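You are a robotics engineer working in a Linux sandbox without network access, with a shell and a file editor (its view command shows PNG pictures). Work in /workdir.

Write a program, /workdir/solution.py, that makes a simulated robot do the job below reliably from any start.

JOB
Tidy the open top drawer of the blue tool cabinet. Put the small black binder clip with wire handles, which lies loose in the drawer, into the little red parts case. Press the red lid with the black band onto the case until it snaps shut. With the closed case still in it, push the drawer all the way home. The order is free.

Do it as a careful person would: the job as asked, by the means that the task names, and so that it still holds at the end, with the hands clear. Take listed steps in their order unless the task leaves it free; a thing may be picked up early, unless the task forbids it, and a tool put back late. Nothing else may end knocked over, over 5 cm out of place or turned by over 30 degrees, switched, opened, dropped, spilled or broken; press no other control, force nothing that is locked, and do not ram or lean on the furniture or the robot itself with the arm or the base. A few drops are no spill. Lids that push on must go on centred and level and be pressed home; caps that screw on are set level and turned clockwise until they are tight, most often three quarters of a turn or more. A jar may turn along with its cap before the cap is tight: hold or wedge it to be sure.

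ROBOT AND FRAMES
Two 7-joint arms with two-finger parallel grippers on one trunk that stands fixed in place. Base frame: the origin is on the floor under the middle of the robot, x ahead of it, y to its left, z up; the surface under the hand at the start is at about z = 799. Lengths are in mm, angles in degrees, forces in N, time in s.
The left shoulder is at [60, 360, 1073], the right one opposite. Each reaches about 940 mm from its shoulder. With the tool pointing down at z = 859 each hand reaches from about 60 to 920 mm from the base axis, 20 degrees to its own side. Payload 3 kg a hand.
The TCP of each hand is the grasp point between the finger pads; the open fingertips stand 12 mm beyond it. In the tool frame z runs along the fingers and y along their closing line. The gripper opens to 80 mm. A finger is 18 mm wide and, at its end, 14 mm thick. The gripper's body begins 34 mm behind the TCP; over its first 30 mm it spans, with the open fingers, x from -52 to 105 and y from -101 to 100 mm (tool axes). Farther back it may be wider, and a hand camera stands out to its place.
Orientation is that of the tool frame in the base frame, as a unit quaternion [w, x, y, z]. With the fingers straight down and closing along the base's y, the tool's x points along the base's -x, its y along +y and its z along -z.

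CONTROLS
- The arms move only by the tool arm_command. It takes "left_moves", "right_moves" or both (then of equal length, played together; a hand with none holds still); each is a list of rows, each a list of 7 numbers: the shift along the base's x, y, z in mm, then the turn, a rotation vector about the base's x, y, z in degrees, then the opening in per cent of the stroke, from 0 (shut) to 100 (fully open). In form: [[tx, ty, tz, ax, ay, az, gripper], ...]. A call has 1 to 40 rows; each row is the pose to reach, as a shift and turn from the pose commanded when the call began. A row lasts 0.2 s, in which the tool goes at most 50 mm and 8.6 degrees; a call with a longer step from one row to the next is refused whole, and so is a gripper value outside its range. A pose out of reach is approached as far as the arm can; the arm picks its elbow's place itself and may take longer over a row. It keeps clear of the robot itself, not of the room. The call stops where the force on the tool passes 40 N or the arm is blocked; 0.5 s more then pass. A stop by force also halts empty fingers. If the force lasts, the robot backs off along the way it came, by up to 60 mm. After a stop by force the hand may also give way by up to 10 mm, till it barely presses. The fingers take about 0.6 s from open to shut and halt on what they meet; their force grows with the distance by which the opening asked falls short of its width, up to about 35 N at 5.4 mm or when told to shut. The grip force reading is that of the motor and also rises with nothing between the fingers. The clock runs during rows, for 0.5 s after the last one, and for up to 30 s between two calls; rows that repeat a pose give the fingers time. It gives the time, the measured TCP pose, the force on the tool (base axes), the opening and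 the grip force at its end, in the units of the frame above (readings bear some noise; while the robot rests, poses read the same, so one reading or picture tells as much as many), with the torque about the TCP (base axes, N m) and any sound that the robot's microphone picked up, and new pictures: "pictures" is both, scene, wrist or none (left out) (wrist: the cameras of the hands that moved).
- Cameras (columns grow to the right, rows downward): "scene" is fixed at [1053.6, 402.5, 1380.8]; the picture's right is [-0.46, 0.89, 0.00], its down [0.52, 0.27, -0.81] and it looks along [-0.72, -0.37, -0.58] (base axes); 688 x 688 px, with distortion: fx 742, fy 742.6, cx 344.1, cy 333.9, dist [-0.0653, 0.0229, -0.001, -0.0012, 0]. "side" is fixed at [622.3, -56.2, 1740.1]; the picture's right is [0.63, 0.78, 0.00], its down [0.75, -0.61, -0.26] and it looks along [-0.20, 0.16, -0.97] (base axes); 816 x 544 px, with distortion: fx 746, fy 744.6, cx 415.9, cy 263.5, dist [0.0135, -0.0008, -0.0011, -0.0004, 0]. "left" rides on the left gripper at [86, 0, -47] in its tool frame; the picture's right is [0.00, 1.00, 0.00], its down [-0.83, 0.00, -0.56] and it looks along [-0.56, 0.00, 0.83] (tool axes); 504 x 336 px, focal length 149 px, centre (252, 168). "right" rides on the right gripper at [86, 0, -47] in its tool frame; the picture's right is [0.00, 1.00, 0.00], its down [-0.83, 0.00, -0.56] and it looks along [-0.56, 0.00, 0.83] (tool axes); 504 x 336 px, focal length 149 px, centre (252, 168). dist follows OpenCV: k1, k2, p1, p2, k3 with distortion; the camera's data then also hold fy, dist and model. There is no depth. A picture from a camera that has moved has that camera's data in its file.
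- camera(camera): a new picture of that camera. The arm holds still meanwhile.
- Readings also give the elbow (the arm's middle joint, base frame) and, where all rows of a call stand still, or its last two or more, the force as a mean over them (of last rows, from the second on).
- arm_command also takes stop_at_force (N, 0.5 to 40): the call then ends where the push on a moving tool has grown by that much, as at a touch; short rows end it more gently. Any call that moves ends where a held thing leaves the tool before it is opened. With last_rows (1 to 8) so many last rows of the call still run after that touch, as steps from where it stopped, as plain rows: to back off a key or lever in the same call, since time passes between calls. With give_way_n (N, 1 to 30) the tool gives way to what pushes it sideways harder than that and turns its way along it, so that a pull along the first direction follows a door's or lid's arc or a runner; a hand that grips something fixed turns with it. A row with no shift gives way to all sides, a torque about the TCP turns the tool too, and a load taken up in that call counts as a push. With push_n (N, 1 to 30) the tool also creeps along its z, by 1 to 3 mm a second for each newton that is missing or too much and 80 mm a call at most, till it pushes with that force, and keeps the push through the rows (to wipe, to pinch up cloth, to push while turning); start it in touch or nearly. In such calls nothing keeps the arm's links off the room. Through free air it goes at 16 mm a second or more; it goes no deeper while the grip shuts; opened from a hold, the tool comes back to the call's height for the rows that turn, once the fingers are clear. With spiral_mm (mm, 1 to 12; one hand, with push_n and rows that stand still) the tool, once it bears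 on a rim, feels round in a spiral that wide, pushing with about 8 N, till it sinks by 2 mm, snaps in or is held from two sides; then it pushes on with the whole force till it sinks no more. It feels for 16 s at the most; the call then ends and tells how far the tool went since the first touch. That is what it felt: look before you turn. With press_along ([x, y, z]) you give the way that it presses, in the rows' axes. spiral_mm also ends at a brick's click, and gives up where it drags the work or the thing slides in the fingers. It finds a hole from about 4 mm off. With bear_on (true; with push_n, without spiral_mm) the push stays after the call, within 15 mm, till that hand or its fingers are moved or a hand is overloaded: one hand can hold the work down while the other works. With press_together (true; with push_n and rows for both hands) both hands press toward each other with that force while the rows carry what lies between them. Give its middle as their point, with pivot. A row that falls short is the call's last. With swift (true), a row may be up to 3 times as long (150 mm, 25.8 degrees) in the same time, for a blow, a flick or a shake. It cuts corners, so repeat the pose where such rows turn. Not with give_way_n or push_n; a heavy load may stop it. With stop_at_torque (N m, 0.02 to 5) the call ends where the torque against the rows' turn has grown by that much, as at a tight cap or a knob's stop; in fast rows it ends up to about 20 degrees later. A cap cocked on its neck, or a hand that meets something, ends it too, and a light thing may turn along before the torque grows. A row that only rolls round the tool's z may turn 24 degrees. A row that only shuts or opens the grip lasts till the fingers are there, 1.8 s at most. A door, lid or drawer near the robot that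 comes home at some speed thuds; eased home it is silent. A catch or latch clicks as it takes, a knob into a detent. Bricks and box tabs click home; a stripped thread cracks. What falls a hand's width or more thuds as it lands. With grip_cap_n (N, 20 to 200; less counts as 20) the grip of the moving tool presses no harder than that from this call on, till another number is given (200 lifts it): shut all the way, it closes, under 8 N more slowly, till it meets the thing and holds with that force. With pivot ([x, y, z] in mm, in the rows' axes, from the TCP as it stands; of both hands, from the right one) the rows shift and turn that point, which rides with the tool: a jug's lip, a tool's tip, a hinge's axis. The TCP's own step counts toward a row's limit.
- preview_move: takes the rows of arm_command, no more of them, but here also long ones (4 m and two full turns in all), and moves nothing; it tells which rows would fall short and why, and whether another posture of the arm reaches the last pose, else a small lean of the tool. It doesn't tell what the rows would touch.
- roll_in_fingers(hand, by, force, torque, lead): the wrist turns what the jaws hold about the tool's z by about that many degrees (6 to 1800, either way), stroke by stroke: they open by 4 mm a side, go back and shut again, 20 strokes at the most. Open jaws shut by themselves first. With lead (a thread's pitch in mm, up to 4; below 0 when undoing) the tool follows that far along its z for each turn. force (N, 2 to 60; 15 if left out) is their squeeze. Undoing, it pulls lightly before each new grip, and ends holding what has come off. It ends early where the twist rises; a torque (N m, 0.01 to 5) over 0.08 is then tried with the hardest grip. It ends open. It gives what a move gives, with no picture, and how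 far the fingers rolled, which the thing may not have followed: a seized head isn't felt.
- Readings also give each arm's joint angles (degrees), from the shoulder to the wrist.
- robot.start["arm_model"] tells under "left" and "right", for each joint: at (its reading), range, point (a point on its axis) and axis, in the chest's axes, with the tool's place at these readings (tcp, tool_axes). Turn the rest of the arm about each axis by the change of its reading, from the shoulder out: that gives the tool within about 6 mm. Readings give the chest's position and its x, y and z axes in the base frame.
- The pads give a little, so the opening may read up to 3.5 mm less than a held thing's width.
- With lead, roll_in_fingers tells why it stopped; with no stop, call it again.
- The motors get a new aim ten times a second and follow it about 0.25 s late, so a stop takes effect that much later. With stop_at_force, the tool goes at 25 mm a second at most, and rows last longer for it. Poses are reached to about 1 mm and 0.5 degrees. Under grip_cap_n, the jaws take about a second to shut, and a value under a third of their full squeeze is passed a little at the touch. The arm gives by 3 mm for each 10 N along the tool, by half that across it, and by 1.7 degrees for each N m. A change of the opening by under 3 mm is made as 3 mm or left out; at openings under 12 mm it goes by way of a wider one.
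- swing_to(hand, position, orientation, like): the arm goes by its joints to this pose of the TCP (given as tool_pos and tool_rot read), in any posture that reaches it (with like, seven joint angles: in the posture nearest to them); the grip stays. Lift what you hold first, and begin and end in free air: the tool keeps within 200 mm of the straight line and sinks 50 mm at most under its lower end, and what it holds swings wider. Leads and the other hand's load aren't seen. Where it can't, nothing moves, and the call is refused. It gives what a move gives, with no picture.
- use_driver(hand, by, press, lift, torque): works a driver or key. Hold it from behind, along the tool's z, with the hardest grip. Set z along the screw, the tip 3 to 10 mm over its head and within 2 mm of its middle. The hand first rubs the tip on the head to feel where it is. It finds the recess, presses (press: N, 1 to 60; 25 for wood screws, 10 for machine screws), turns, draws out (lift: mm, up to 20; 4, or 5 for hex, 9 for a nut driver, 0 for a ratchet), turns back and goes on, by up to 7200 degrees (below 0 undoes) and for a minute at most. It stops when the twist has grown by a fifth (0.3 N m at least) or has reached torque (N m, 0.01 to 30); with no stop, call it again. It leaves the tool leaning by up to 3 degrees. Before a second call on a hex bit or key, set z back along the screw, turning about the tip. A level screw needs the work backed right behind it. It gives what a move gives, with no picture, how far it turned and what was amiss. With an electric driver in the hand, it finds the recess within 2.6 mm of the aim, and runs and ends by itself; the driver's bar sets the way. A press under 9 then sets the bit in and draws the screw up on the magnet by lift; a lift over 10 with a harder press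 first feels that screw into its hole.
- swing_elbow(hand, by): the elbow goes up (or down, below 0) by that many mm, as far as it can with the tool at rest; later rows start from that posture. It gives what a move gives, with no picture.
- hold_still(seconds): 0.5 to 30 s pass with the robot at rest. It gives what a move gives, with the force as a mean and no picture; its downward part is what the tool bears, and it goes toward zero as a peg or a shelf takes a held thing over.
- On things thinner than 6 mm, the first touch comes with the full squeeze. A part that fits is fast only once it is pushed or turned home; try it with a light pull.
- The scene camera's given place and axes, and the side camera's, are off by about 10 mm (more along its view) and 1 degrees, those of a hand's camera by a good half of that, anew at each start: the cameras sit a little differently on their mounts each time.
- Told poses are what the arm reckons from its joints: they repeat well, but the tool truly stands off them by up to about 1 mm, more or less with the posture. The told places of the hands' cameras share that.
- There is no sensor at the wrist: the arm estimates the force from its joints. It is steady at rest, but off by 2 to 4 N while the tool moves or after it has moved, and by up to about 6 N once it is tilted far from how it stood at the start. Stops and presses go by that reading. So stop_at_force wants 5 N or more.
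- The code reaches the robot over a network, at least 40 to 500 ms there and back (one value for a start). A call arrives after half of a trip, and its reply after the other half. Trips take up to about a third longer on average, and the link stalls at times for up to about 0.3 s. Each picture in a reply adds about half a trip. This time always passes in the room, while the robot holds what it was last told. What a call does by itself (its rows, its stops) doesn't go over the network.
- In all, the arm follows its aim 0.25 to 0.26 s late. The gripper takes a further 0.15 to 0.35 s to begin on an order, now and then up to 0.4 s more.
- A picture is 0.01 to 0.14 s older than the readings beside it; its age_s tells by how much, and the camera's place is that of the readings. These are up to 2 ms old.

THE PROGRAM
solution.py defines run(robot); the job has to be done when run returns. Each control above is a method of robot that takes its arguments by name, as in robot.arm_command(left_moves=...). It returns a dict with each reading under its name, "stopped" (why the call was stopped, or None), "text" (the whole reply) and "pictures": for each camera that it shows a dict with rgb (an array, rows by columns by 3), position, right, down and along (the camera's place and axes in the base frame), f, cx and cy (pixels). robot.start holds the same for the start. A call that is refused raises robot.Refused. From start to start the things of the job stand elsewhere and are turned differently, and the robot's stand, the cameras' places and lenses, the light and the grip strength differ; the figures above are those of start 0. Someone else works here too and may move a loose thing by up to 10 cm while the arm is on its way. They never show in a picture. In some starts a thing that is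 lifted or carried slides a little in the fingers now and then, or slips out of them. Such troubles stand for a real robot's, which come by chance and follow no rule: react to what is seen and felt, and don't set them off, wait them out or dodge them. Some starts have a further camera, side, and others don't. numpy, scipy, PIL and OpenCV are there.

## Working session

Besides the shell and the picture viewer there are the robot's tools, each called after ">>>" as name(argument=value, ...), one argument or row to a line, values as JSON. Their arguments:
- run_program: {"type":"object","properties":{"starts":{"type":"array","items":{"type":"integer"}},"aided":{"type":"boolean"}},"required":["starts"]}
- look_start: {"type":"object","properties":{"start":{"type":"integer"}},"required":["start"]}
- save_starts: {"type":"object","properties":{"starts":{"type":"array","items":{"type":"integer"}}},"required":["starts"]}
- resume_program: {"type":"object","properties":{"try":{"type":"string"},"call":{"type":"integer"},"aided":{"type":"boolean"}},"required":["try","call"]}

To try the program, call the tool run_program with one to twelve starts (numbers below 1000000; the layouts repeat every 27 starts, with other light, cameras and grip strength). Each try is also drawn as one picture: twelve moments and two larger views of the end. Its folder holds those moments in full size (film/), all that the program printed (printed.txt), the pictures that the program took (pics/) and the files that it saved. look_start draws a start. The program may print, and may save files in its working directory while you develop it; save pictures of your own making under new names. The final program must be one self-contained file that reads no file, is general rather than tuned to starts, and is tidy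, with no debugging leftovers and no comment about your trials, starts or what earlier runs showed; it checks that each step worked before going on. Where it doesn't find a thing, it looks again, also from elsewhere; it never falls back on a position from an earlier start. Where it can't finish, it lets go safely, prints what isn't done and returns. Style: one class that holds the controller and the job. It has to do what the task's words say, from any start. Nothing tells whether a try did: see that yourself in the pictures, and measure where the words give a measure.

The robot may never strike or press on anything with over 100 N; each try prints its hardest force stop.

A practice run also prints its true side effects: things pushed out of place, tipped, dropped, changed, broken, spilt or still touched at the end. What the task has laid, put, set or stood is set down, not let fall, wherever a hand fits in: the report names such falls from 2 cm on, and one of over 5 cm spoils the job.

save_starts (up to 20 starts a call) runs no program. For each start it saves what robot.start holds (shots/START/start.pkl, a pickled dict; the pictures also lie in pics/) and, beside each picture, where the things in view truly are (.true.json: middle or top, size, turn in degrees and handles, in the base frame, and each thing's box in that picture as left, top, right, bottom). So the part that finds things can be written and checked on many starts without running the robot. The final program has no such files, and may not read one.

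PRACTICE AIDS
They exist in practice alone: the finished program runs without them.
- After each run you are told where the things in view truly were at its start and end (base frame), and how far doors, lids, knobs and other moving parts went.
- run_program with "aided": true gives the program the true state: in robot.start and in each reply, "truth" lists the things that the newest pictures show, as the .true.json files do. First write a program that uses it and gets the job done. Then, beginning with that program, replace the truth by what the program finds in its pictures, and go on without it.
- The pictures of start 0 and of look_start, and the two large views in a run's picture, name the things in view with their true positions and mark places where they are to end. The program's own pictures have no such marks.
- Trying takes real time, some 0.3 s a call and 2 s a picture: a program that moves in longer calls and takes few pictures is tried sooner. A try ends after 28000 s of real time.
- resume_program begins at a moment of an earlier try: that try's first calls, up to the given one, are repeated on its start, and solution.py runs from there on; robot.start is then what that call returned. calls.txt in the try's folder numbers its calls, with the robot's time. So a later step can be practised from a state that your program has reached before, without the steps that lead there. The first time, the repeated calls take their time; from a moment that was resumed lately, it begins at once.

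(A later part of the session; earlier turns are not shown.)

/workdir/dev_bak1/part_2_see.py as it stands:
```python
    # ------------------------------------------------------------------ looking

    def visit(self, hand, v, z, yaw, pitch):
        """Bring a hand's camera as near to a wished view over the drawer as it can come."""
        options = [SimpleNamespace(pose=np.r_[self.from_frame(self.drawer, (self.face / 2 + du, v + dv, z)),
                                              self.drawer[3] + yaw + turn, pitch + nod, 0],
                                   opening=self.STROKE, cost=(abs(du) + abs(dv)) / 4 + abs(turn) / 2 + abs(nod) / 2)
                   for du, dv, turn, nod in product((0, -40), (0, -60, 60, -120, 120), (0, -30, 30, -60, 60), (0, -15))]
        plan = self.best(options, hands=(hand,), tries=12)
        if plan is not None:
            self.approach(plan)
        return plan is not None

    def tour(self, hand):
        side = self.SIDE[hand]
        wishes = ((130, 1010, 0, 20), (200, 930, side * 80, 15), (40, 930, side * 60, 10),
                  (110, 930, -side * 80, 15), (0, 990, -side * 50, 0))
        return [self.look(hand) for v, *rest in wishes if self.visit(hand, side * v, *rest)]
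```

```bash
cd /workdir && cat dev/part_2_pictures.py
```

```text
    # ------------------------------------------------------------------ pictures

    def block(self, frame, low, high):
        """An upright box as a block: (origin, axes, low corner, high corner)."""
        return frame[:3], self.turned(np.eye(3), frame[3]).T, np.array(low, float), np.array(high, float)

    def robot_blocks(self):
        """Blocks that cover the arms, the hands and what they hold."""
        blocks = []
        for hand, arm in self.arms.items():
            pose = self.measured(hand)
            fingers = [self.finger_balls(self.gap(hand), side) for side in (-1, 1)]
            parts = [part for balls in fingers for part in (balls[:12], balls[8:])] + self.hand_parts()
            blocks += [(pose[:3], self.tool_axes(pose), (balls[:, :3] - balls[:, 3:]).min(0) - 3,
                        (balls[:, :3] + balls[:, 3:]).max(0) + 3) for balls in parts]
            blocks += [self.block(np.r_[ball[:3], 0], [-ball[3]] * 3, [ball[3]] * 3)
                       for ball in self.arm_balls(hand, self.joints(hand))]
        return blocks

    def view(self, camera, picture):
        """A picture without lens distortion, with its camera's told data and the robot's parts as they stood."""
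        lens = np.array([(picture["f"], 0, picture["cx"] - 0.5),
                         (0, picture.get("fy", picture["f"]), picture["cy"] - 0.5), (0, 0, 1)])
        rgb = cv2.undistort(picture["rgb"].astype(np.float32), lens, np.array(picture.get("dist", np.zeros(5))))
        axes = Rotation.from_matrix(np.transpose([picture[key] for key in ("right", "down", "along")]))
        return SimpleNamespace(camera=camera, rgb=rgb, lens=lens, position=np.array(picture["position"], float),
                               axes=axes, robot=self.robot_blocks())

    def eye(self, view):
        """The camera's position and axes, corrected for how it sits on its mount."""
        shift, turn = self.mounts[view.camera].reshape(2, 3)
        return view.position + view.axes.apply(shift), (view.axes * Rotation.from_rotvec(turn, degrees=True)).as_matrix()

    def project(self, view, points):
        position, axes = self.eye(view)
        rays = (points - position) @ axes @ view.lens.T
        return rays[..., :2] / np.maximum(rays[..., 2:], 1e-3)

    def pixel_size(self, view, points):
        position, axes = self.eye(view)
        return np.maximum((points - position) @ axes[:, 2], 1) / view.lens[0, 0]

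    def top_view(self, view, cells, fine=1):
        """The picture laid onto a level grid, with fine by fine pixels for each cell."""
        position, axes = self.eye(view)
        plane = np.c_[(cells[0, 1] - cells[0, 0]) / fine, (cells[1, 0] - cells[0, 0]) / fine, cells[0, 0] - position]
        return cv2.warpPerspective(view.rgb, view.lens @ axes.T @ plane, (fine * cells.shape[1], fine * len(cells)),
                                   flags=cv2.INTER_LINEAR | cv2.WARP_INVERSE_MAP, borderMode=cv2.BORDER_REPLICATE)

    def visible(self, view, points, blocks):
        """Which points lie in the picture and are hidden neither by the robot nor by these blocks."""
        pixels = self.project(view, points)
        seen = ((pixels > 3) & (pixels < np.array(view.rgb.shape[1::-1]) - 4)).all(-1)
        position = self.eye(view)[0]
        origins, axes, lows, highs = (np.array(column)[:, None] for column in zip(*view.robot, *blocks))
        start, rays = (position - origins) @ axes[:, 0], (points[seen] - position) @ axes[:, 0] + 1e-6
        first, second = (lows - start) / rays, (highs - start) / rays
        enter, leave = np.minimum(first, second).max(-1), np.maximum(first, second).min(-1)
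        seen[seen] = ~((0 < enter) & (enter < leave) & (enter < 0.99)).any(0)
        return seen

    @staticmethod
    def tint(cue, rgb):
        """How well colours answer to a cue, from -1 to 1."""
        red, green, blue = np.moveaxis(rgb, -1, 0)
        if cue == "red":
            return np.clip(((red - np.maximum(green, blue)) / (red + 20) - 0.33) / 0.1, -1, 1)
        if cue == "grey":
            return np.clip((0.2 - (red - green) / (red + 20)) / 0.08, -1, 1)
        if cue == "blue":
            return np.clip(((blue - red) / (blue + 20) - 0.2) / 0.1, -1, 1)
        return np.clip((green - 100) / 30, -1, 1)

    def grid(self, frame, half, pitch):
        """Level points round a frame's origin, along its axes."""
        u, v = (pitch * np.arange(-int(size / pitch), int(size / pitch) + 1) for size in half)
        return self.from_frame(frame, np.stack(np.broadcast_arrays(u[:, None], v, 0), -1))

    def coverage(self, view, cells, blocks):
        """A view's weight at each cell of a grid: nothing where it is hidden, and the more the nearer it is."""
        rows, columns = (np.linspace(0, size - 1, min(size, 12 + size // 8)).round().astype(int) for size in cells.shape[:2])
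        points = cells[np.ix_(rows, columns)]
        nearness = (200 / np.maximum(np.linalg.norm(points - view.position, axis=-1), 150)) ** 1.5
        return cv2.resize(np.float32(nearness * self.visible(view, points, blocks)), cells.shape[1::-1])

    def grain(self, view, cells):
        """How fine lines cross a grid's cells, as complex numbers of twice their angle."""
        pitch = np.linalg.norm(cells[0, 1] - cells[0, 0])
        grey = 16 * np.sqrt(cv2.cvtColor(self.top_view(view, cells, 2), cv2.COLOR_RGB2GRAY) + 10)
        grey = cv2.GaussianBlur(grey, (0, 0), 0.8)
        grey -= cv2.GaussianBlur(grey, (0, 0), 4 / pitch)
        du, dv = (cv2.Scharr(grey, -1, *order) / (16 * pitch) for order in ((0, 1), (1, 0)))
        uu, uv, vv = (cv2.GaussianBlur(part, (0, 0), 1.2)[::2, ::2] for part in (du * du, du * dv, dv * dv))
        noise = 2.2 / np.clip(self.pixel_size(view, cells), 0.8, 2.5).astype(np.float32)
        return (vv - uu - 2j * uv) / (uu + vv + noise ** 2)

    def red_cover(self, view, cells):
        """Which cells of a grid the case or the lid covers in the view."""
        def square(size):
            return np.ones((int(size / np.linalg.norm(cells[0, 1] - cells[0, 0])) | 1,) * 2)

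        red = cv2.morphologyEx(np.uint8(self.tint("red", self.top_view(view, cells)) > 0.9), cv2.MORPH_OPEN, square(5))
        return cv2.erode(cv2.dilate(red, square(48)), square(36))

    def layer(self, views, cue, cells, blocks, loose):
        """What the views, taken together, say for a cue at each cell of a level grid."""
        total, weights = np.zeros((2, *cells.shape[:2]), np.float32)
        for view in views:
            weight = self.coverage(view, cells, blocks)
            if not weight.any():
                continue
            if cue in ("line", "upright"):
                evidence = self.grain(view, cells)
                weight *= 1 - self.red_cover(view, cells) * loose
            else:
                evidence = self.tint(cue, self.top_view(view, cells))
            if cue == "upright":
                steps = np.c_[cells[1, 0] - cells[0, 0], cells[0, 1] - cells[0, 0]]
                rays = cells - self.eye(view)[0]
                u, v = np.moveaxis(rays @ steps / np.linalg.norm(steps[:, 0]), -1, 0)
                evidence = np.float32((evidence * (u - 1j * v) ** 2).real / (u * u + v * v + (rays[..., 2] / 5) ** 2))
            total, weights = total + weight * evidence, weights + weight
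        layer = total / (weights + 0.1)
        if cue == "line" and len(cells) > 50:
            long = int(80 / np.linalg.norm(cells[0, 1] - cells[0, 0])) | 1
            layer -= (np.minimum(ndimage.median_filter(layer.real, (1, long)), 0)
                      + np.maximum(ndimage.median_filter(layer.real, (long, 1)), 0))
        return layer

    def scan(self, views, template, frame, half, pitch, yaws, blocks=(), loose=True):
        """Slide and turn a template over a level window. Gives the best score and its place.

        The template's entries are (cue, weight, points). The yaws count from the window's.
        """
        cues, weights, points = zip(*[(cue, weight / len(points), point)
                                      for cue, weight, points in template for point in points])
        points = np.array(points, float)
        reach = int(np.linalg.norm(points[:, :2], axis=1).max() / pitch) + 2
        cells = self.grid(frame, np.add(half, reach * pitch), pitch)
        rows, columns = np.array(cells.shape[:2]) - 2 * reach
        layers = {(cue, z): self.layer(views, cue, cells + (0, 0, z), blocks, loose) for cue, z in set(zip(cues, points[:, 2]))}
        best = (-np.inf, None)
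        for yaw in yaws:
            corners = (self.turned(points, yaw)[:, :2] / pitch).round().astype(int) + reach
            spin = {"line": np.exp(-2j * np.radians(yaw))}
            scores = sum(np.real(np.complex64(weight * spin.get(cue, 1)) * layers[cue, z][i:i + rows, j:j + columns])
                         for cue, weight, z, (i, j) in zip(cues, weights, points[:, 2], corners))
            i, j = np.unravel_index(scores.argmax(), scores.shape)
            if scores[i, j] > best[0]:
                best = (scores[i, j], np.r_[cells[i + reach, j + reach], frame[3] + yaw])
        return best

    def clip_template(self, stance, pitch):
        """The lines that the clip shows; those that face upward count most."""
        template = []
        for points, (x, y, z), outward in self.clip_lines(stance):
            weight = len(points) * np.clip(0.6 + 0.6 * outward[2], 0, 1)
            points[:, 2] = np.round(points[:, 2] / (2 * pitch)) * 2 * pitch
            upright = abs(z) > np.hypot(x, y)
            template += [("upright", weight, points) if upright else ("line", weight * np.exp(-2j * np.arctan2(y, x)), points)]
        total = sum(abs(weight) for _, weight, _ in template)
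        return [(cue, weight / total, points) for cue, weight, points in template if weight]

    def spot_drawer(self, views):
        """Find the drawer roughly by its blue front, bright handle and dark floor, and the cabinet by its rail."""
        def row(u, v, z, count):
            return [(u, across, z) for across in np.linspace(-v, v, count)]

        front = [("blue", 0.3, row(-11, 306, 930, 25)), ("blue", -0.1, row(-11, 328, 930, 2) + row(-11, 345, 930, 2)),
                 ("blue", -0.1, row(-32, 280, 930, 15)), ("light", 0.25, row(-28, 282, 930, 15) + row(-45, 282, 930, 15)),
                 ("light", -0.25, row(30, 280, 900, 8) + row(120, 280, 900, 8) + row(210, 280, 900, 8))]
        rail = [("blue", 0.5, row(0, 325, 940, 14) + row(0, 325, 964, 14)),
                ("blue", -0.5, row(0, 280, 922, 14) + row(0, 230, 982, 14))]
        _, place = self.scan(views, front, np.array([450.0, 0, 0, 0]), (400, 450), 8, range(-90, 91, 3))
        score, self.drawer = self.scan(views, front, place, (24, 40), 3, np.arange(-3, 3.1, 0.5))
        opened = np.r_[self.from_frame(self.drawer, (0.7 * self.DEPTH, 0, 0)), self.drawer[3]]
        _, place = self.scan(views, rail, opened, (0.3 * self.DEPTH, 0), 3, [0])
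        self.face = self.into_frame(self.drawer, place[:3])[0]
        ends = [(cue, sign, row(u, half - sign * inset, z, 2)) for sign, inset in product((1, -1), (6, 16))
                for cue, u, half, z in (("blue", -11, 315, 930), ("light", -35, 291, 927), ("blue", self.face, 339, 952))]
        _, self.drawer = self.scan(views, ends, self.drawer, (3, 110), 3, [0])
        return score

    def furniture_blocks(self):
        return [self.block(*box) for name, box in self.furniture().items() if name != "floor"]

    def floor_window(self):
        """Frame and half size of the drawer's floor."""
        return (np.r_[self.from_frame(self.drawer, (self.DEPTH / 2, 0, self.FLOOR)), self.drawer[3]],
                (self.DEPTH / 2, self.HALF_WIDTH))

    def specks(self, view):
        """Where the view shows small round light marks on the drawer's floor."""
        cells = self.grid(*self.floor_window(), 1.0)
        pale = cv2.GaussianBlur(self.top_view(view, cells)[..., 1:].mean(-1), (0, 0), 0.8)
        ground = cv2.morphologyEx(pale, cv2.MORPH_OPEN, np.ones((21, 21)))
        light = pale - ground
        labels, _ = ndimage.label(light > np.maximum(0.4 * ndimage.maximum_filter(light, 13), 12))
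        found = []
        for label, part in enumerate(ndimage.find_objects(labels), 1):
            inside = labels[part] == label
            points, weights = cells[part][inside], light[part][inside]
            if 9 <= len(points) <= 260 and weights.max() > 28:
                narrow, wide = np.linalg.eigvalsh(np.cov(points[:, :2].T))
                if wide < 2.2 * narrow and len(points) > 11.5 * np.sqrt(narrow * wide):
                    found.append(np.average(points, 0, weights - 0.9 * weights.min()))
        found = np.reshape(found, (-1, 3))
        rims = found[:, None] + self.turned((6, 0, 0), np.arange(0, 360, 90))
        return found[self.visible(view, rims, self.furniture_blocks()).all(1)]

    @staticmethod
    def agreeing_shift(points, marks, allowed, tolerance):
        """The allowed shift that brings most of the points onto marks, and how many those are."""
        shifts = marks[None] - points[:, None]
        choices = np.vstack([np.zeros(3), shifts[allowed(shifts)]])
        if not shifts.size:
            return choices[0], 0
        misses = np.linalg.norm(shifts - choices[:, None, None], axis=-1).min(-1)
        best = (np.maximum(1 - (misses / tolerance) ** 2, 0).sum(1) - np.linalg.norm(choices, axis=1) / 100).argmax()
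        return choices[best], int((misses[best] < tolerance).sum())

    def calibrate(self, views):
        """Work out how the cameras sit on their mounts from the marks that several views share. Gives those."""
        views = sorted(views, key=lambda view: view.camera not in self.HANDS)
        for tolerance in (7.0, 3.0):
            pooled, sightings = np.zeros((0, 3)), []
            for view in views:
                points = self.specks(view)
                limit = 50 if view.camera not in self.HANDS else 22
                shift, _ = self.agreeing_shift(points, pooled, lambda shifts: np.linalg.norm(shifts, axis=-1) < limit,
                                               tolerance)
                pooled = np.vstack([pooled, points + shift])
                sightings += [(view, pixel) for pixel in self.project(view, points)]
            if len(pooled) < 2:
                return pooled
            labels = fclusterdata(pooled, tolerance, "distance", method="average")
            shared = [label for label in set(labels) if (labels == label).sum() > 1]
            marks = np.reshape([pooled[labels == label].mean(0) for label in shared], (-1, 3))
            seen = []
            for view in views:
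                own = [(shared.index(label), pixel) for label, (source, pixel) in zip(labels, sightings)
                       if source is view and label in shared]
                seen += [(view, *map(np.array, zip(*own)))] if own else []
            spread = np.ravel([self.MOUNT_SPREAD[camera in self.HANDS] for camera in self.CAMERAS])

            def misfit(values):
                self.mounts = dict(zip(self.CAMERAS, values[:24].reshape(4, 6)))
                marks[:, :2] = values[24:].reshape(-1, 2)
                errors = [(self.project(view, marks[which]) - pixels).ravel() / 0.35 for view, which, pixels in seen]
                return np.concatenate([np.arcsinh(error) for error in errors] + [values[:24] / spread])

            start = np.r_[np.ravel(list(self.mounts.values())), marks[:, :2].ravel()]
            misfit(least_squares(misfit, start, x_scale="jac", max_nfev=40).x)
        return marks

    def silhouette(self, view, block, radius):
        """Points on the outline of a block with rounded edges, with their ways along and out of it."""
        origin, axes, low, high = block
        eye = (self.eye(view)[0] - origin) @ axes
        ends, facing = np.array([low, high]), np.array([eye < low, eye > high])
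        rows = []
        for along, first, second in product(range(3), (0, 1), (0, 1)):
            a, b = (along + 1) % 3, (along + 2) % 3
            length = high[along] - low[along] - 2 * radius - 4
            if facing[first, a] != facing[second, b] and length > 0:
                way, out, middle = np.eye(3)[along], np.zeros(3), (low + high) / 2
                out[[a, b]], middle[[a, b]] = (2 * first - 1, 2 * second - 1), (ends[first, a], ends[second, b])
                normal = np.cross(way, middle - eye)
                normal *= np.sign(normal @ out) / np.linalg.norm(normal)
                rows += [(middle + radius * (normal - out) + share * length * way, way, normal)
                         for share in np.linspace(-0.5, 0.5, int(np.clip(length / 5, 2, 24)))]
        return np.reshape(rows, (-1, 3, 3)).transpose(1, 0, 2)

    def trace(self, view, part, reach, blocks):
        """Where the outline of a coloured part truly runs in the view, within reach of where it should.

        Gives points in the part's frame, the pixels found for them, the outward ways in the picture
        and the number of points in sight for which no edge was found.
        """
        block, radius, mix = part
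        points, ways, normals = self.silhouette(view, block, radius)
        origin, axes = block[:2]
        places = points @ axes.T + origin
        seen = self.visible(view, places + 0.5 * normals @ axes.T, blocks)
        if not seen.any():
            return points[seen], np.zeros((0, 2)), np.zeros((0, 2)), 0
        points, places, ways, normals = points[seen], places[seen], ways[seen] @ axes.T, normals[seen] @ axes.T
        pixels = self.project(view, places)
        outward = (self.project(view, places + ways) - pixels)[:, ::-1] * (1, -1)
        outward *= (np.sign(((self.project(view, places + normals) - pixels) * outward).sum(1))
                    / np.linalg.norm(outward, axis=1))[:, None]
        limit = np.clip(reach / self.pixel_size(view, places), 2, 30)
        steps = np.arange(-int(limit.max()) - 3, int(limit.max()) + 3.1, 0.25)
        samples = np.float32(pixels[:, None] + steps[:, None] * outward[:, None])
        profile = cv2.remap(view.rgb, samples, None, cv2.INTER_LINEAR, borderMode=cv2.BORDER_REPLICATE) @ mix
        fall = -4 * ndimage.gaussian_filter1d(profile, 3.5, order=1)
        peak = np.where(abs(steps) <= limit[:, None], fall, -np.inf).argmax(1)
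        before, top, after = (fall[np.arange(len(peak)), peak + step] for step in (-1, 0, 1))
        good = (top > 4) & (top > before) & (top >= after)
        offset = steps[peak][good] + 0.125 * (before - after)[good] / (before - 2 * top + after)[good]
        return points[good], pixels[good] + offset[:, None] * outward[good], outward[good], (~good).sum()

    def fit(self, views, parts_at, start, spread, reaches, blocks=()):
        """The values near start for which the parts' outlines lie best on the edges in the views.

        Also tells, for each point of the outlines that is in sight, whether an edge runs through it.
        """
        def misfit(trial):
            frames = [part[0][:2] for part in parts_at(trial)]
            errors = [((self.project(view, points @ frames[index][1].T + frames[index][0]) - pixels) * outward).sum(1)
                      for view, index, points, pixels, outward, _ in traces]
            return np.concatenate([*errors, (trial - start) / spread])

        values = np.array(start, float)
        for reach in reaches:
            traces = [(view, index, *self.trace(view, part, reach, blocks))
                      for view in views for index, part in enumerate(parts_at(values))]
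            values = least_squares(misfit, values, loss="cauchy", f_scale=max(reach / 5, 0.6), x_scale=spread,
                                   max_nfev=12, xtol=1e-5, ftol=1e-4).x
        return values, np.r_[abs(misfit(values)[:-len(values)]) < 1.2, np.zeros(sum(trace[-1] for trace in traces))]

    def fit_drawer(self, views, reaches):
        """Fit the drawer's place to its blue front, its handle and the cabinet's top rail."""
        def parts_at(values):
            drawer = np.r_[values[:2], 0, values[2]]
            cabinet = np.r_[self.from_frame(drawer, (values[3], 0, 0)), values[2]]
            return [(self.block(drawer, *self.DRAWER["panel"]), 0, self.BLUE),
                    (self.block(drawer, *self.DRAWER["handle"]), 0, self.LIGHT),
                    (self.block(cabinet, *self.CABINET["rail"]), 0, self.BLUE)]

        for reach in reaches:
            values, _ = self.fit(views, parts_at, np.r_[self.drawer[[0, 1, 3]], self.face], (30, 30, 3, 30), [reach],
                                 self.furniture_blocks())
            self.drawer, self.face = np.r_[values[:2], 0, values[2]], values[3]

    def red_template(self, name):
        """Where the open case, or the lid with its black band, is red and where it is not."""
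        def patch(xs, ys, z):
            return list(product(xs, ys, [z]))

        if name == "case":
            rim = patch(range(-42, 43, 14), (-22, 22), 39) + patch((-42, 42), (-8, 8), 39)
            return [("red", 0.7, rim), ("red", 0.3, patch((-42, 42), (-22, 0, 22), 3))]
        return [("red", 0.5, patch((-42, -21, 21, 42), (-22, 0, 22), 12)), ("red", -0.3, patch((-10, 10), (-20, 0, 20), 12)),
                ("red", -0.2, patch((-56, 56), (-15, 15), 12) + patch((-30, 30), (-36, 36), 12))]

    def red_parts(self, name, origin, axes):
        """The coloured parts of the case or the lid, as (block, rounding, mix of colours)."""
        return [((origin, axes, np.array([-x, -y, foot]), np.array([x, y, top])), rounding, np.multiply(sign, self.RED))
                for x, y, foot, top, rounding, sign in self.SHAPES[name]]
```

```bash
cd /workdir && cat dev/part_2_see.py
```

```text
    # ------------------------------------------------------------------ looking

    def look(self, camera):
        """A new view. If it shows that the drawer has slid, the drawer and all in it are moved along."""
        view = self.view(camera, self.robot.camera(camera=camera)["pictures"][camera])
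        axis, across = self.turned(np.eye(3)[:2], self.drawer[3])
        shift, count = self.agreeing_shift(self.marks, self.specks(view),
                                           lambda shifts: (abs(shifts @ across) < 2) & (abs(shifts @ axis) < 80), 2.0)
        if count >= 4 and abs(shift @ axis) > 4:
            shift = np.r_[axis * (shift @ axis), 0]
            self.drawer, self.marks, self.face = self.drawer + shift, self.marks + shift[:3], self.face - shift[:3] @ axis
            self.things = {name: place + shift for name, place in self.things.items()}
        return view

    def look_around(self):
        """New views from the fixed cameras and from the hands that are at work."""
        return [self.look(camera) for camera in self.robot.start["pictures"]
                if camera not in self.HANDS or not self.arms[camera].parked]

    def tour(self):
        """Views of all parts of the drawer, from one hand and then from the other."""
        for hand, side in self.SIDE.items():
            self.park(self.OTHER[hand])
            for v, z, yaw, pitch in self.VIEWPOINTS:
                options = [SimpleNamespace(
                    pose=np.r_[self.from_frame(self.drawer, (self.face / 2 + du, side * v + dv, z)),
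                               self.drawer[3] + side * yaw + turn, pitch + nod, 0],
                    opening=self.STROKE, cost=(abs(du) + abs(dv)) / 4 + abs(turn) / 2 + abs(nod) / 2)
                    for du, dv, turn, nod in product((0, -40), (0, -60, 60, -120, 120), (0, -30, 30, -60, 60), (0, -15))]
                plan = self.best(options, hands=(hand,), tries=12)
                if plan is not None:
                    self.approach(plan)
                    yield self.look(hand)

    def close_views(self, point, count, slant):
        """Near views of a point from different sides, at about this angle from the vertical."""
        views, furniture = [], [box for name, box in self.furniture().items() if name != "floor"]
        for _ in range(count):
            options = []
            for yaw, pitch, spot in product(range(0, 360, 20), (0, 20, -15), product((0, 45, 90), [0], (85, 120))):
                pose = np.r_[point, self.drawer[3] + yaw, pitch, 0]
                pose[:3] -= self.tool_axes(pose) @ spot
                ray = self.tool_axes(pose) @ np.subtract(self.HAND_CAMERA, spot)
                sight = np.c_[point + np.outer(np.linspace(0.25, 1, 12), ray), np.zeros(12)]
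                if pose[2] > self.FLOOR + 75 and self.room_around(sight[None], furniture)[0] > 10:
                    alike = sum(max(slant + 22 - self.angle(ray, view.position - point), 0) for view in views)
                    cost = abs(self.angle(ray, (0, 0, 1)) - slant) + 2 * alike + np.linalg.norm(ray) / 5 + abs(pitch) / 4
                    options.append(SimpleNamespace(pose=pose, opening=self.STROKE, cost=cost + self.chance.uniform(0, 6)))
            plan = self.best(options)
            if plan is not None:
                self.approach(plan)
                views.append(self.look(plan.hand))
        return views

    def screens(self, name):
        """Blocks that may hide a thing: the furniture, the other red thing and whatever is held."""
        blocks = [self.block(place, *self.outline(other)) for other, place in self.things.items()
                  if other not in (name, "clip")]
        for hand, arm in self.arms.items():
            if arm.load is not None:
                pose = self.measured(hand)
                blocks.append((pose[:3], self.tool_axes(pose), arm.load[:, :3].min(0) - 2, arm.load[:, :3].max(0) + 2))
        return self.furniture_blocks() + blocks

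    def fit_red(self, name, views, place):
        """Fit the case or the lid near a place. Gives the place and which points of the outline agree."""
        shape, level = ("lid", self.RIM) if name == "case" and self.done["lid"] else (name, 0)

        def parts_at(values):
            return self.red_parts(shape, *self.block(np.r_[values[:2], place[2] + level, values[2]], 0, 0)[:2])

        blocks = self.screens(name) if place[2] == self.FLOOR else self.furniture_blocks()
        values, agreeing = self.fit(views, parts_at, place[[0, 1, 3]], (5, 5, 2), (5, 4, 2), blocks)
        return np.r_[values[:2], place[2], values[2]], agreeing

    def locate_red(self, name, views, expected=None):
        """The likeliest place of the case or the lid, and the share of its outline that the views bear out."""
        shape, levels = ("lid", [self.RIM]) if self.done["lid"] else (name, [0, self.RIM] if name == "lid" else [0])
        frame, half = self.floor_window()
        starts = [] if expected is None else [(expected, 0.1)]
        for level in levels:
            blocks = self.furniture_blocks() if level else self.screens(name)
            score, place = self.scan(views, self.red_template(shape), frame + (0, 0, level, 0), half, 4, range(0, 180, 8), blocks)
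            if score > 0.55:
                place = self.scan(views, self.red_template(shape), place, (6, 6), 1.5, range(-6, 7, 2), blocks)[1]
                starts.append((place - (0, 0, level * self.done["lid"], 0), 0))
        best = (0, None)
        for start, favour in starts:
            place, agreeing = self.fit_red(name, views, start)
            best = max(best, (agreeing.sum() / (len(agreeing) + 4) + favour, place), key=lambda entry: entry[0])
        return best

    def locate_clip(self, views, frame, half, stance, yaws=range(0, 360, 10), loose=True):
        """The score and the place of the clip's best match in a window, for one stance."""
        blocks = self.screens("clip") if loose else self.furniture_blocks() + self.case_walls()
        _, place = self.scan(views, self.clip_template(stance, 2), frame, half, 2, yaws, blocks, loose)
        return self.scan(views, self.clip_template(stance, 1), place, (4, 4), 1, range(-8, 9, 2), blocks, loose)

    def case_walls(self):
        low, high = self.outline("case")
        return [self.block(self.things["case"], np.where(np.arange(3) == axis, side, low),
                           np.where(np.arange(3) == axis, side, high))
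                for axis in (0, 1) for side in (low[axis], high[axis])]

    def examine_clip(self, views, frame, half, loose=True):
        """The score, place and stance of the clip's best match in a window."""
        return max(((*self.locate_clip(views, frame, half, stance, loose=loose), stance) for stance in self.STANCES),
                   key=lambda match: match[0])

    def sight(self, name, views):
        """Pick out a thing in the views and make sure of it from close by. Tells whether it is known now."""
        if name == "clip":
            score, place = self.locate_clip(views, *self.floor_window(), "lying")
            if score < 0.14:
                return False
            views[:] = self.close_views(place[:3] + (0, 0, 8), 3, 33)
            score, place, self.stance = self.examine_clip(views, np.r_[place[:3], self.drawer[3]], (40, 40))
            self.size["clip"] = np.ptp(np.vstack([points for points, *_ in self.clip_lines(self.stance, 1)]), axis=0)
        else:
            score, place = self.locate_red(name, views)
            if place is None:
                return False
            views[:] = self.close_views(place[:3] + (0, 0, self.size[name][2]), 1, 8) or views
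            score, place = self.locate_red(name, views, place)
        if score > self.SURE[name]:
            self.things[name] = place
        return name in self.things

    def find(self, name, views=None):
        """Search for a thing, from more and more places."""
        views = list(views or self.look_around())
        further = self.tour()
        while not self.sight(name, views):
            views.append(next(further, None))
            if views[-1] is None:
                raise RuntimeError(f"the {name} is nowhere to be seen")

    def doubt(self, name):
        """Forget where a thing is, unless it has been doubted at this very place and found there again."""
        if name not in self.doubted or abs(self.doubted[name] - self.things[name])[:2].max() > 4:
            self.doubted[name] = self.things.pop(name)
            raise RuntimeError(f"the {name} is no longer where it was")

    def check_red_things(self, views, names=("case", "lid")):
        for name in set(names) & set(self.things):
            agreeing = self.fit_red(name, views, self.things[name])[1]
            if len(agreeing) > 30 and agreeing.mean() < 0.35:
                self.doubt(name)

    def confirm(self, name, view):
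        """Where a thing stands in a new view; a setback if it, or a thing near it, has gone."""
        expected = self.things[name]
        if name == "clip":
            score, place = self.scan([view], self.clip_template(self.stance, 1), expected, (3, 3), 1, (-4, 0, 4),
                                     self.screens(name))[0], expected
            rival = self.locate_clip([view], np.r_[expected[:3], self.drawer[3]], (110, 110), self.stance)[0]
            seen = score > max(0.14, 0.65 * rival)
            self.last = (round(score, 2), round(rival, 2))
        else:
            score, place = self.locate_red(name, [view], expected)
            seen = score > self.SURE[name]
        if seen:
            self.things[name] = place
        else:
            self.doubt(name)
        self.check_red_things([view], {"case", "lid"} - {name})
        return self.things[name]

    def look_into_case(self):
        """Tells whether the clip is in the case. It counts as stowed if it lies flat there."""
        inside = self.things["case"] + (0, 0, 3, 0)
        views = self.close_views(inside[:3] + (0, 0, 20), 2, 12)
        if views:
            inside = self.confirm("case", views[-1]) + (0, 0, 3, 0)
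        body = [("grey", 1, list(product((-9, 0, 9), (-5, 5), [12])))]
        blocks = self.furniture_blocks() + self.case_walls()
        if self.scan(views, body, inside, (33, 8), 2, (0, 90), blocks)[0] < 0.2:
            return False
        self.done["clip"] = self.examine_clip(views, inside, (30, 10), loose=False)[2] == "lying"
        self.stance = "lying" if self.done["clip"] else "jammed"
        return True

    def seat_pose(self, view, hand, grip, place):
        """The pose that sets the lid, as it now sits in the fingers, squarely on the case."""
        pose = self.measured(hand)
        tool = self.tool_axes(pose)
        offset = (place[:3] - grip.pose[:3]) @ self.tool_axes(grip.pose)

        def parts_at(values):
            axes = Rotation.from_euler("ZY", (pose[3] + values[4], pose[4] - grip.pose[4] + values[3]), degrees=True)
            return self.red_parts("lid", pose[:3] + tool @ (offset + values[:3]), axes.as_matrix())

        fits = [self.fit([view], parts_at, np.zeros(5), (4, 1, 3, 3, 0.5), reaches, self.furniture_blocks())
                for reaches in ((4, 2), (14, 8, 4, 2))]
        values, agreeing = max(fits, key=lambda fit: fit[1].sum())
        if agreeing.sum() < 0.5 * len(agreeing) or abs(values[3]) > 15:
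            raise RuntimeError("the lid sits askew in the fingers")
        case = self.things["case"]
        seat = np.r_[case[:3] + (0, 0, self.RIM), pose[3] + self.wrap(case[3] - pose[3] - values[4], 180),
                     grip.pose[4] - values[3], 0]
        seat[:3] -= self.tool_axes(seat) @ (offset + values[:3])
        return seat

    def find_drawer(self, views):
        """Find the drawer in the views, or else in new ones from hands drawn back and turned."""
        for turn in (45, -90, None):
            self.spot_drawer(views)
            self.calibrate(views)
            if self.spot_drawer(views) > 0.25:
                self.fit_drawer(views, (15, 8, 4))
                return
            if turn is not None:
                for hand, arm in self.arms.items():
                    self.slide(hand, arm.pose + (-40, 0, 0, turn, 0, 0), stop_at_force=8)
                views += self.look_around()
        raise RuntimeError("the drawer is nowhere to be seen")

    def survey(self):
        """Measure the drawer, the cameras and the things, and note where the case stands at first."""
        views = [self.view(camera, picture) for camera, picture in self.robot.start["pictures"].items()]
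        self.find_drawer(views)
        first = len(views)
        views += self.tour()
        self.marks = self.calibrate(views)
        self.fit_drawer(views, (8, 4))
        for count in range(first, len(views) + 1):
            score, place = self.locate_red("case", views[:count])
            if score > 0.45:
                self.case_home = np.r_[self.into_frame(self.drawer, place[:3]), place[3] - self.drawer[3]]
                break
        for name in ("lid", "case", "clip"):
            self.find(name, views)
```

```bash
cd /workdir && sed -n 1,300p dev/part_3_job.py
```

```text
    # ------------------------------------------------------------------ ways to take hold

    def tip_pose(self, point, yaw, pitch):
        """Pose whose pads flank the point, with the lowest corner of the fingertips at its height."""
        sin, cos = np.sin(np.radians(pitch)), np.cos(np.radians(pitch))
        back = self.turned((6 * sin, 0, self.TIP * cos + self.FINGER_HALF_WIDTH * abs(sin)), yaw)
        return np.r_[point + back, yaw, pitch, 0]

    @staticmethod
    def lean_cost(pitch):
        return 0.5 * pitch if pitch > 0 else -0.8 * pitch

    def grips(self, name, place):
        """Options for gripping a thing, with the width that the jaws should then read."""
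        if name == "clip":
            spots = [((0, self.CLIP_BODY_Y, 3), 90 + skew, 32, 58, abs(skew)) for skew in (0, -15, 15)]
            pitches = (0, 10, 20, 30, -10, -20)
        elif name == "lid":
            spots = [((0, 0, 3), 0, 52, opening, cost) for opening, cost in ((76, 0), (66, 10))]
            pitches = (0, 10, 20, -10)
        else:
            spots = [((x, 0, 22), 0, 50, 70, abs(x) / 3) for x in (0, -25, 25)]
            if not self.done["lid"]:
                spots += [((x, 0, 27), 90, 3, 22, 15) for x in (-43.5, 43.5)]
                spots += [((x, y, 27), 0, 3, 20, 25) for x in (0, -22, 22) for y in (-23.5, 23.5)]
            pitches = (0, 15, 30, 42, -15, -25)
        return [SimpleNamespace(pose=self.tip_pose(self.from_frame(place, spot), place[3] + yaw + flip, pitch),
                                opening=opening, width=width, cost=cost + self.lean_cost(pitch))
                for (spot, yaw, width, opening, cost), flip, pitch in product(spots, (0, 180), pitches)]

    def load_balls(self, name, place, pose):
        """Balls in the tool frame that outline a thing at its place, held with this pose."""
        low, high = self.outline(name)
        points = np.array(list(product(*map(np.linspace, low, high, (5, 4, 2)))))
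        return np.c_[(self.from_frame(place, points) - pose[:3]) @ self.tool_axes(pose), np.zeros(len(points))]

    def carried(self, pose, place, to):
        """The pose that takes a thing, held with the given pose, from its place to another."""
        return np.r_[self.from_frame(to, self.into_frame(place, pose[:3])), pose[3] + to[3] - place[3], pose[4:]]

    def deliveries(self, name, grip, place, case):
        """Options for bringing the clip or the lid, held as in grip, to the mouth of the case."""
        if name == "lid":
            poses = [self.carried(grip.pose, place, case + (0, 0, self.RIM, flip)) for flip in (0, 180)]
        else:
            ahead = np.sign(self.into_frame(grip.pose[:4], place[:3])[0])
            spot = (ahead * (self.CLIP_BODY_Y - 3), 0, self.RIM + 2.5)
            poses = [self.tip_pose(self.from_frame(case + (0, 0, 0, flip), spot), case[3] + flip, grip.pose[4])
                     for flip in (0, 180)]
        return [SimpleNamespace(pose=pose, opening=grip.width + 12, cost=0) for pose in poses]

    def plan_delivery(self, name, grip, place):
        return self.best(self.deliveries(name, grip, place, self.things["case"]), touch=("case",),
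                         hands=(grip.hand,), load=self.load_balls(name, place, grip.pose), rise=28)

    def plan_grips(self, name, hands=HANDS):
        support = "floor" if self.things[name][2] == self.FLOOR else "case"
        return self.plans(self.grips(name, self.things[name]), touch=(name, support), hands=hands, rise=65)

    def plan_transfer(self, name):
        """A grip on the clip or the lid from which it can also be brought to the case."""
        place = self.things[name]
        for grip in islice(self.plan_grips(name), 10):
            if self.plan_delivery(name, grip, place):
                return grip
        return None

    # ------------------------------------------------------------------ handling

    def close_in(self, name, plan):
        """Come down over a thing in two stages, looking at it. Gives the pose for where it lies now."""
        planned = self.things[name]
        self.approach(plan)
        pose = plan.pose
        for share in (1.0, 0.45):
            self.travel(plan.hand, [pose + share * (plan.hover - plan.pose)])
            place = self.confirm(name, self.look(plan.hand))
            place[3] = planned[3] + self.wrap(place[3] - planned[3], 360 if name == "clip" else 180)
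            pose = self.carried(plan.pose, planned, place)
            if abs(place - planned).max() > 12 or self.hand_room(pose, plan.opening, plan.touch)[0] < self.MARGIN - 2:
                self.travel(plan.hand, [plan.hover])
                raise RuntimeError(f"the {name} does not lie where it was expected")
        self.set_grip(plan.hand, plan.opening)
        return pose

    def pick_up(self, name, grip, lift):
        """Grip a thing and lift it. Gives the place that it was taken from."""
        hand = grip.hand
        way = grip.hover - grip.pose
        grip.pose = self.close_in(name, grip)
        place = self.things.pop(name)
        if self.slide(hand, grip.pose, stop_at_force=8):
            self.set_grip(hand, 0)
        if not -4 < self.gap(hand) - grip.width < 3 or self.gap(hand) < 0.7:
            self.set_grip(hand, grip.opening)
            self.move(hand, grip.pose + way, 15)
            raise RuntimeError(f"the {name} was not gripped properly")
        self.held = (name, grip, place)
        self.arms[hand].load = self.load_balls(name, place, grip.pose)
        self.move(hand, grip.pose + way * lift / way[2], 12)
        self.check_load(name, grip)
        return place

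    def check_load(self, name, grip):
        if abs(self.gap(grip.hand) - grip.width) > 4 or self.gap(grip.hand) < 0.7:
            raise RuntimeError(f"the {name} has slipped out of the fingers")

    def let_go(self, hand, opening, way):
        self.set_grip(hand, opening)
        self.arms[hand].load = None
        self.move(hand, self.arms[hand].pose + way, 15)

    def put_down(self, name, grip, place):
        """Set a held thing down where it was taken from, or on the nearest free floor."""
        shifts = self.turned(list(product(range(-120, 121, 30), range(-120, 121, 30), [0])), self.drawer[3])
        places = np.array([np.r_[place[:2] + shift[:2], self.FLOOR, place[3]] for shift in shifts])
        free = self.room_for(name, places) > 4
        plan = self.plan_set_down(name, grip, place, places[free], np.linalg.norm(shifts[free], axis=1))
        if plan is None:
            raise RuntimeError(f"there is no way to put the {name} down")
        self.set_down(plan)

    def plan_set_down(self, name, grip, start, places, costs):
        options = [SimpleNamespace(pose=self.carried(grip.pose, start, place), opening=grip.opening, cost=cost)
                   for place, cost in zip(places, costs)]
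        with self.supposing(name, None):
            return self.best(options, touch=("floor",), hands=(grip.hand,),
                             load=self.load_balls(name, start, grip.pose), rise=22)

    def set_down(self, plan):
        self.approach(plan)
        self.slide(plan.hand, plan.pose, stop_at_force=6)
        self.let_go(plan.hand, plan.opening, (plan.hover - plan.pose) * 2.5)

    def bring_to_case(self, name, grip, place):
        """Carry the held thing to just over the case, following the case if it is moved. Gives plan and view."""
        for _ in range(3):
            planned = self.things["case"]
            plan = self.plan_delivery(name, grip, place)
            if plan is None:
                break
            self.approach(plan)
            self.check_load(name, grip)
            view = self.look(grip.hand)
            case = self.confirm("case", view)
            case[3] = planned[3] + self.wrap(case[3] - planned[3], 180)
            if abs(case - planned).max() < 5:
                plan.pose, plan.hover = (self.carried(pose, planned, case) for pose in (plan.pose, plan.hover))
                return plan, view
        raise RuntimeError(f"the case cannot be reached with the {name} in hand")

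    def room_for(self, name, places):
        """For each of a thing's possible places, its distance from the walls and the other things."""
        low, high = self.outline(name)
        points = np.array(list(product(np.linspace(low[0], high[0], 5), np.linspace(low[1], high[1], 4), [6])))
        points = self.from_frame(np.asarray(places)[:, None], points)
        boxes = [box for key, box in self.obstacles().items() if key not in (name, "floor")]
        return self.room_around(np.dstack([points, np.zeros(points.shape[:2])]), boxes)

    def free_shifts(self, name):
        """Shifts that would take a thing to open floor near the case, the best first."""
        place = self.things[name]
        case_v = self.into_frame(self.drawer, self.things["case"][:3])[1]
        goal = self.from_frame(self.drawer, (self.face / 2, np.clip(case_v, -150, 150), 0))
        now = min(self.room_for(name, [place])[0], 4)

        def demerit(shift):
            rooms = self.room_for(name, [place + np.r_[share * shift, 0] for share in np.linspace(0.1, 1, 10)])
            u, v, _ = self.into_frame(self.drawer, place[:3] + shift)
            cramped = max(abs(u - self.face / 2) - 35, 0) + max(abs(v) - 180, 0) + max(35 - rooms[-1], 0)
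            return (cramped + 0.25 * np.linalg.norm((place[:3] + shift - goal)[:2])
                    + 0.2 * np.linalg.norm(shift) + 20 * max(now - rooms.min(), 0))

        return sorted((self.turned((length, 0, 0), self.drawer[3] + bearing)
                       for length in (40, 70, 100, 130) for bearing in range(0, 360, 20)), key=demerit)

    def pinches(self, place):
        """Options for pinching the clip from any side, by its wires or by its body."""
        points = np.vstack([points for points, *_ in self.clip_lines(self.stance, 2)])
        anchors = np.array([(0, 0, 34), (0, 0, 2)] if self.stance == "standing" else [(0, 17, 1.5), (0, -15, 1.5)])
        options = []
        for anchor, yaw in product(anchors, range(0, 360, 10)):
            local = self.turned(points - anchor, -yaw)
            span = local[abs(local[:, 0]) < 15, 1]
            point = anchor + self.turned((0, (span.min() + span.max()) / 2, 0), yaw)
            options += [SimpleNamespace(pose=self.tip_pose(self.from_frame(place, point), place[3] + yaw, pitch),
                                        opening=min(np.ceil(np.ptp(span) / 10) * 10 + 20, self.STROKE), pinch=True,
                                        cost=0.7 * abs(self.wrap(yaw, 90)) + 0.6 * self.lean_cost(pitch))
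                        for pitch in (0, 15, 30, 42, -15, -25)]
        return options

    def presses(self, name, place):
        """Options for setting the shut fingertips, or one open finger's tip, on top of a thing."""
        if name == "clip":
            spots = [((0, 14, 6), 0), ((0, -12, 11), 12), ((-10, -14, 12), 24), ((10, -14, 12), 24),
                     ((-12, -21, 16), 40), ((12, -21, 16), 40)]
        else:
            spots = [((0, 0, 13), 0), ((0, -16, 13), 10), ((0, 16, 13), 10), ((-30, 0, 11), 20), ((30, 0, 11), 20)]
        options = []
        for (spot, cost), yaw, pitch, side in product(spots, range(0, 360, 15), (0, 15, 30, 45, -15, -25), (0, -1, 1)):
            pose = np.r_[self.from_frame(place, spot), self.drawer[3] + yaw, pitch, 0]
            tip = (-self.FINGER_HALF_WIDTH * np.sign(pitch), side * (self.STROKE + self.FINGER_THICKNESS) / 2, self.TIP)
            pose[:3] -= self.tool_axes(pose) @ tip
            options.append(SimpleNamespace(pose=pose, opening=self.STROKE * abs(side), pinch=False,
                                           cost=60 + cost + 0.6 * self.lean_cost(pitch) + 25 * abs(side)))
        return options

    def draw_out(self, name):
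        """Draw the clip or the lid to open floor, pinched or under a fingertip, in a new way each time."""
        place = self.things[name]
        options = self.pinches(place) if name == "clip" else []
        if name == "lid" or self.stance == "lying":
            options += self.presses(name, place)
        for option in options:
            option.cost += self.chance.uniform(0, 20 * self.draws)
        self.draws += 1
        for shift in self.free_shifts(name)[:16:2]:
            for option in options:
                option.onward = [np.r_[shift, 0, 0, 0]]
            plan = self.best(options, touch=(name, "floor"), rise=65, tries=12)
            if plan is not None:
                break
        else:
            self.shift_case(away_from=place)
            return
        hand, arm = plan.hand, self.arms[plan.hand]
        pose = self.close_in(name, plan)
        del self.things[name]
        if self.slide(hand, self.raised(pose, 5 if plan.pinch else 12), stop_at_force=8):
            touched = not self.slide(hand, self.raised(pose, -5), 2, stop_at_force=5)
            if plan.pinch:
                self.slide(hand, self.raised(arm.pose, 0.5))
                self.set_grip(hand, 0, grip_cap_n=20)
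                if self.gap(hand) > 2:
                    self.slide(hand, arm.pose + np.r_[shift + (0, 0, 3), 0, 0, 0], 10, stop_at_force=15)
                self.set_grip(hand, plan.opening, grip_cap_n=200)
            elif touched:
                self.slide(hand, arm.pose + np.r_[shift + (0, 0, -1.5), 0, 0, 0], 6, stop_at_force=20)
        self.withdraw(hand)

    def lay_down(self):
        """Tip over a clip that has come to stand on its spine or on its side."""
        place = self.things["clip"]
        height = 0.7 * self.size["clip"][2]
        options = []
        for heading, yaw, pitch in product((90, -90, 60, -60, 120, -120), range(0, 360, 30), (0, 20, 40, -20)):
            way = self.turned((1, 0, 0), place[3] + heading)
            room = self.room_for("clip", [place + np.r_[45 * way, 0]])[0]
            start = self.tip_pose(place[:3] - 34 * way + [0, 0, height], place[3] + yaw, pitch)
            options.append(SimpleNamespace(pose=start, opening=0, onward=[np.r_[55 * way, 0, 0, 0]],
                                           cost=abs(abs(heading) - 90) + max(50 - room, 0) + self.lean_cost(pitch)))
        plan = self.best(options, touch=("clip",), rise=45)
        if plan is None:
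            self.draw_out("clip")
        else:
            self.stroke("clip", plan)

    def tuck_in(self):
        """Sweep the fingertips over the case from either end, so that a clip that sticks out falls flat."""
        for end in (1, -1):
            case = self.things["case"]
            way = np.r_[self.turned((-72 * end, 0, 0), case[3]), 0, 0, 0]
            start = self.from_frame(case, (70 * end, 0, self.RIM + 4))
            plan = self.best([SimpleNamespace(pose=self.tip_pose(start, case[3] + yaw, pitch), opening=0, onward=[way],
                                              cost=yaw % 180 / 9 + self.lean_cost(pitch))
                              for yaw, pitch in product(range(0, 360, 45), (0, 15, -15))], touch=("case",), rise=35)
            if plan is not None:
                self.approach(plan)
                self.set_grip(plan.hand, 0)
                self.move(plan.hand, plan.pose, stop_at_force=8)
                self.slide(plan.hand, plan.pose + way, 6)
                self.withdraw(plan.hand, 35)

    def stroke(self, name, plan):
        """Lower the fingertips beside or into a thing and move it along with them."""
        pose, way = self.close_in(name, plan), plan.onward[0]
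        del self.things[name]
        if self.slide(plan.hand, pose, stop_at_force=8):
            self.slide(plan.hand, pose + way, 6)
            self.slide(plan.hand, self.arms[plan.hand].pose - 7 * way / np.linalg.norm(way))
        self.withdraw(plan.hand, 60)

    def withdraw(self, hand, height=55.0):
        """Lift the hand clear of the things on the floor, by the roomier of two ways."""
        arm = self.arms[hand]
        goals = [self.raised(arm.pose, height), arm.pose - np.r_[height * self.tool_axes(arm.pose)[:, 2], 0, 0, 0]]
        rooms = self.hand_room(goals, arm.opening, boxes=self.furniture())
        self.move(hand, goals[int(rooms[0] < min(rooms[1], self.MARGIN))], 15)

    def roomy_places(self, away_from):
        """Places for the case at which the lid can be put on, those nearest to its home first."""
        home = self.home_of_case()
        places = np.array([home + np.r_[self.turned((du, dv, 0), self.drawer[3]), turn] for du, dv, turn in product(
            range(-168, 169, 12), range(-240, 241, 12), (0, -10, 10, -20, 20))])
        u, v, _ = self.into_frame(self.drawer, places[:, :3]).T
        cost = np.linalg.norm(places[:, :2] - home[:2], axis=1) + 1.2 * abs(places[:, 3] - home[3])
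        inside = (abs(u - self.face / 2) < 105) & (abs(v) < 230)
        if away_from is not None:
            now = np.linalg.norm((self.things["case"] - away_from)[:2])
            inside &= np.linalg.norm((places - away_from)[:, :2], axis=1) > now + 60
```

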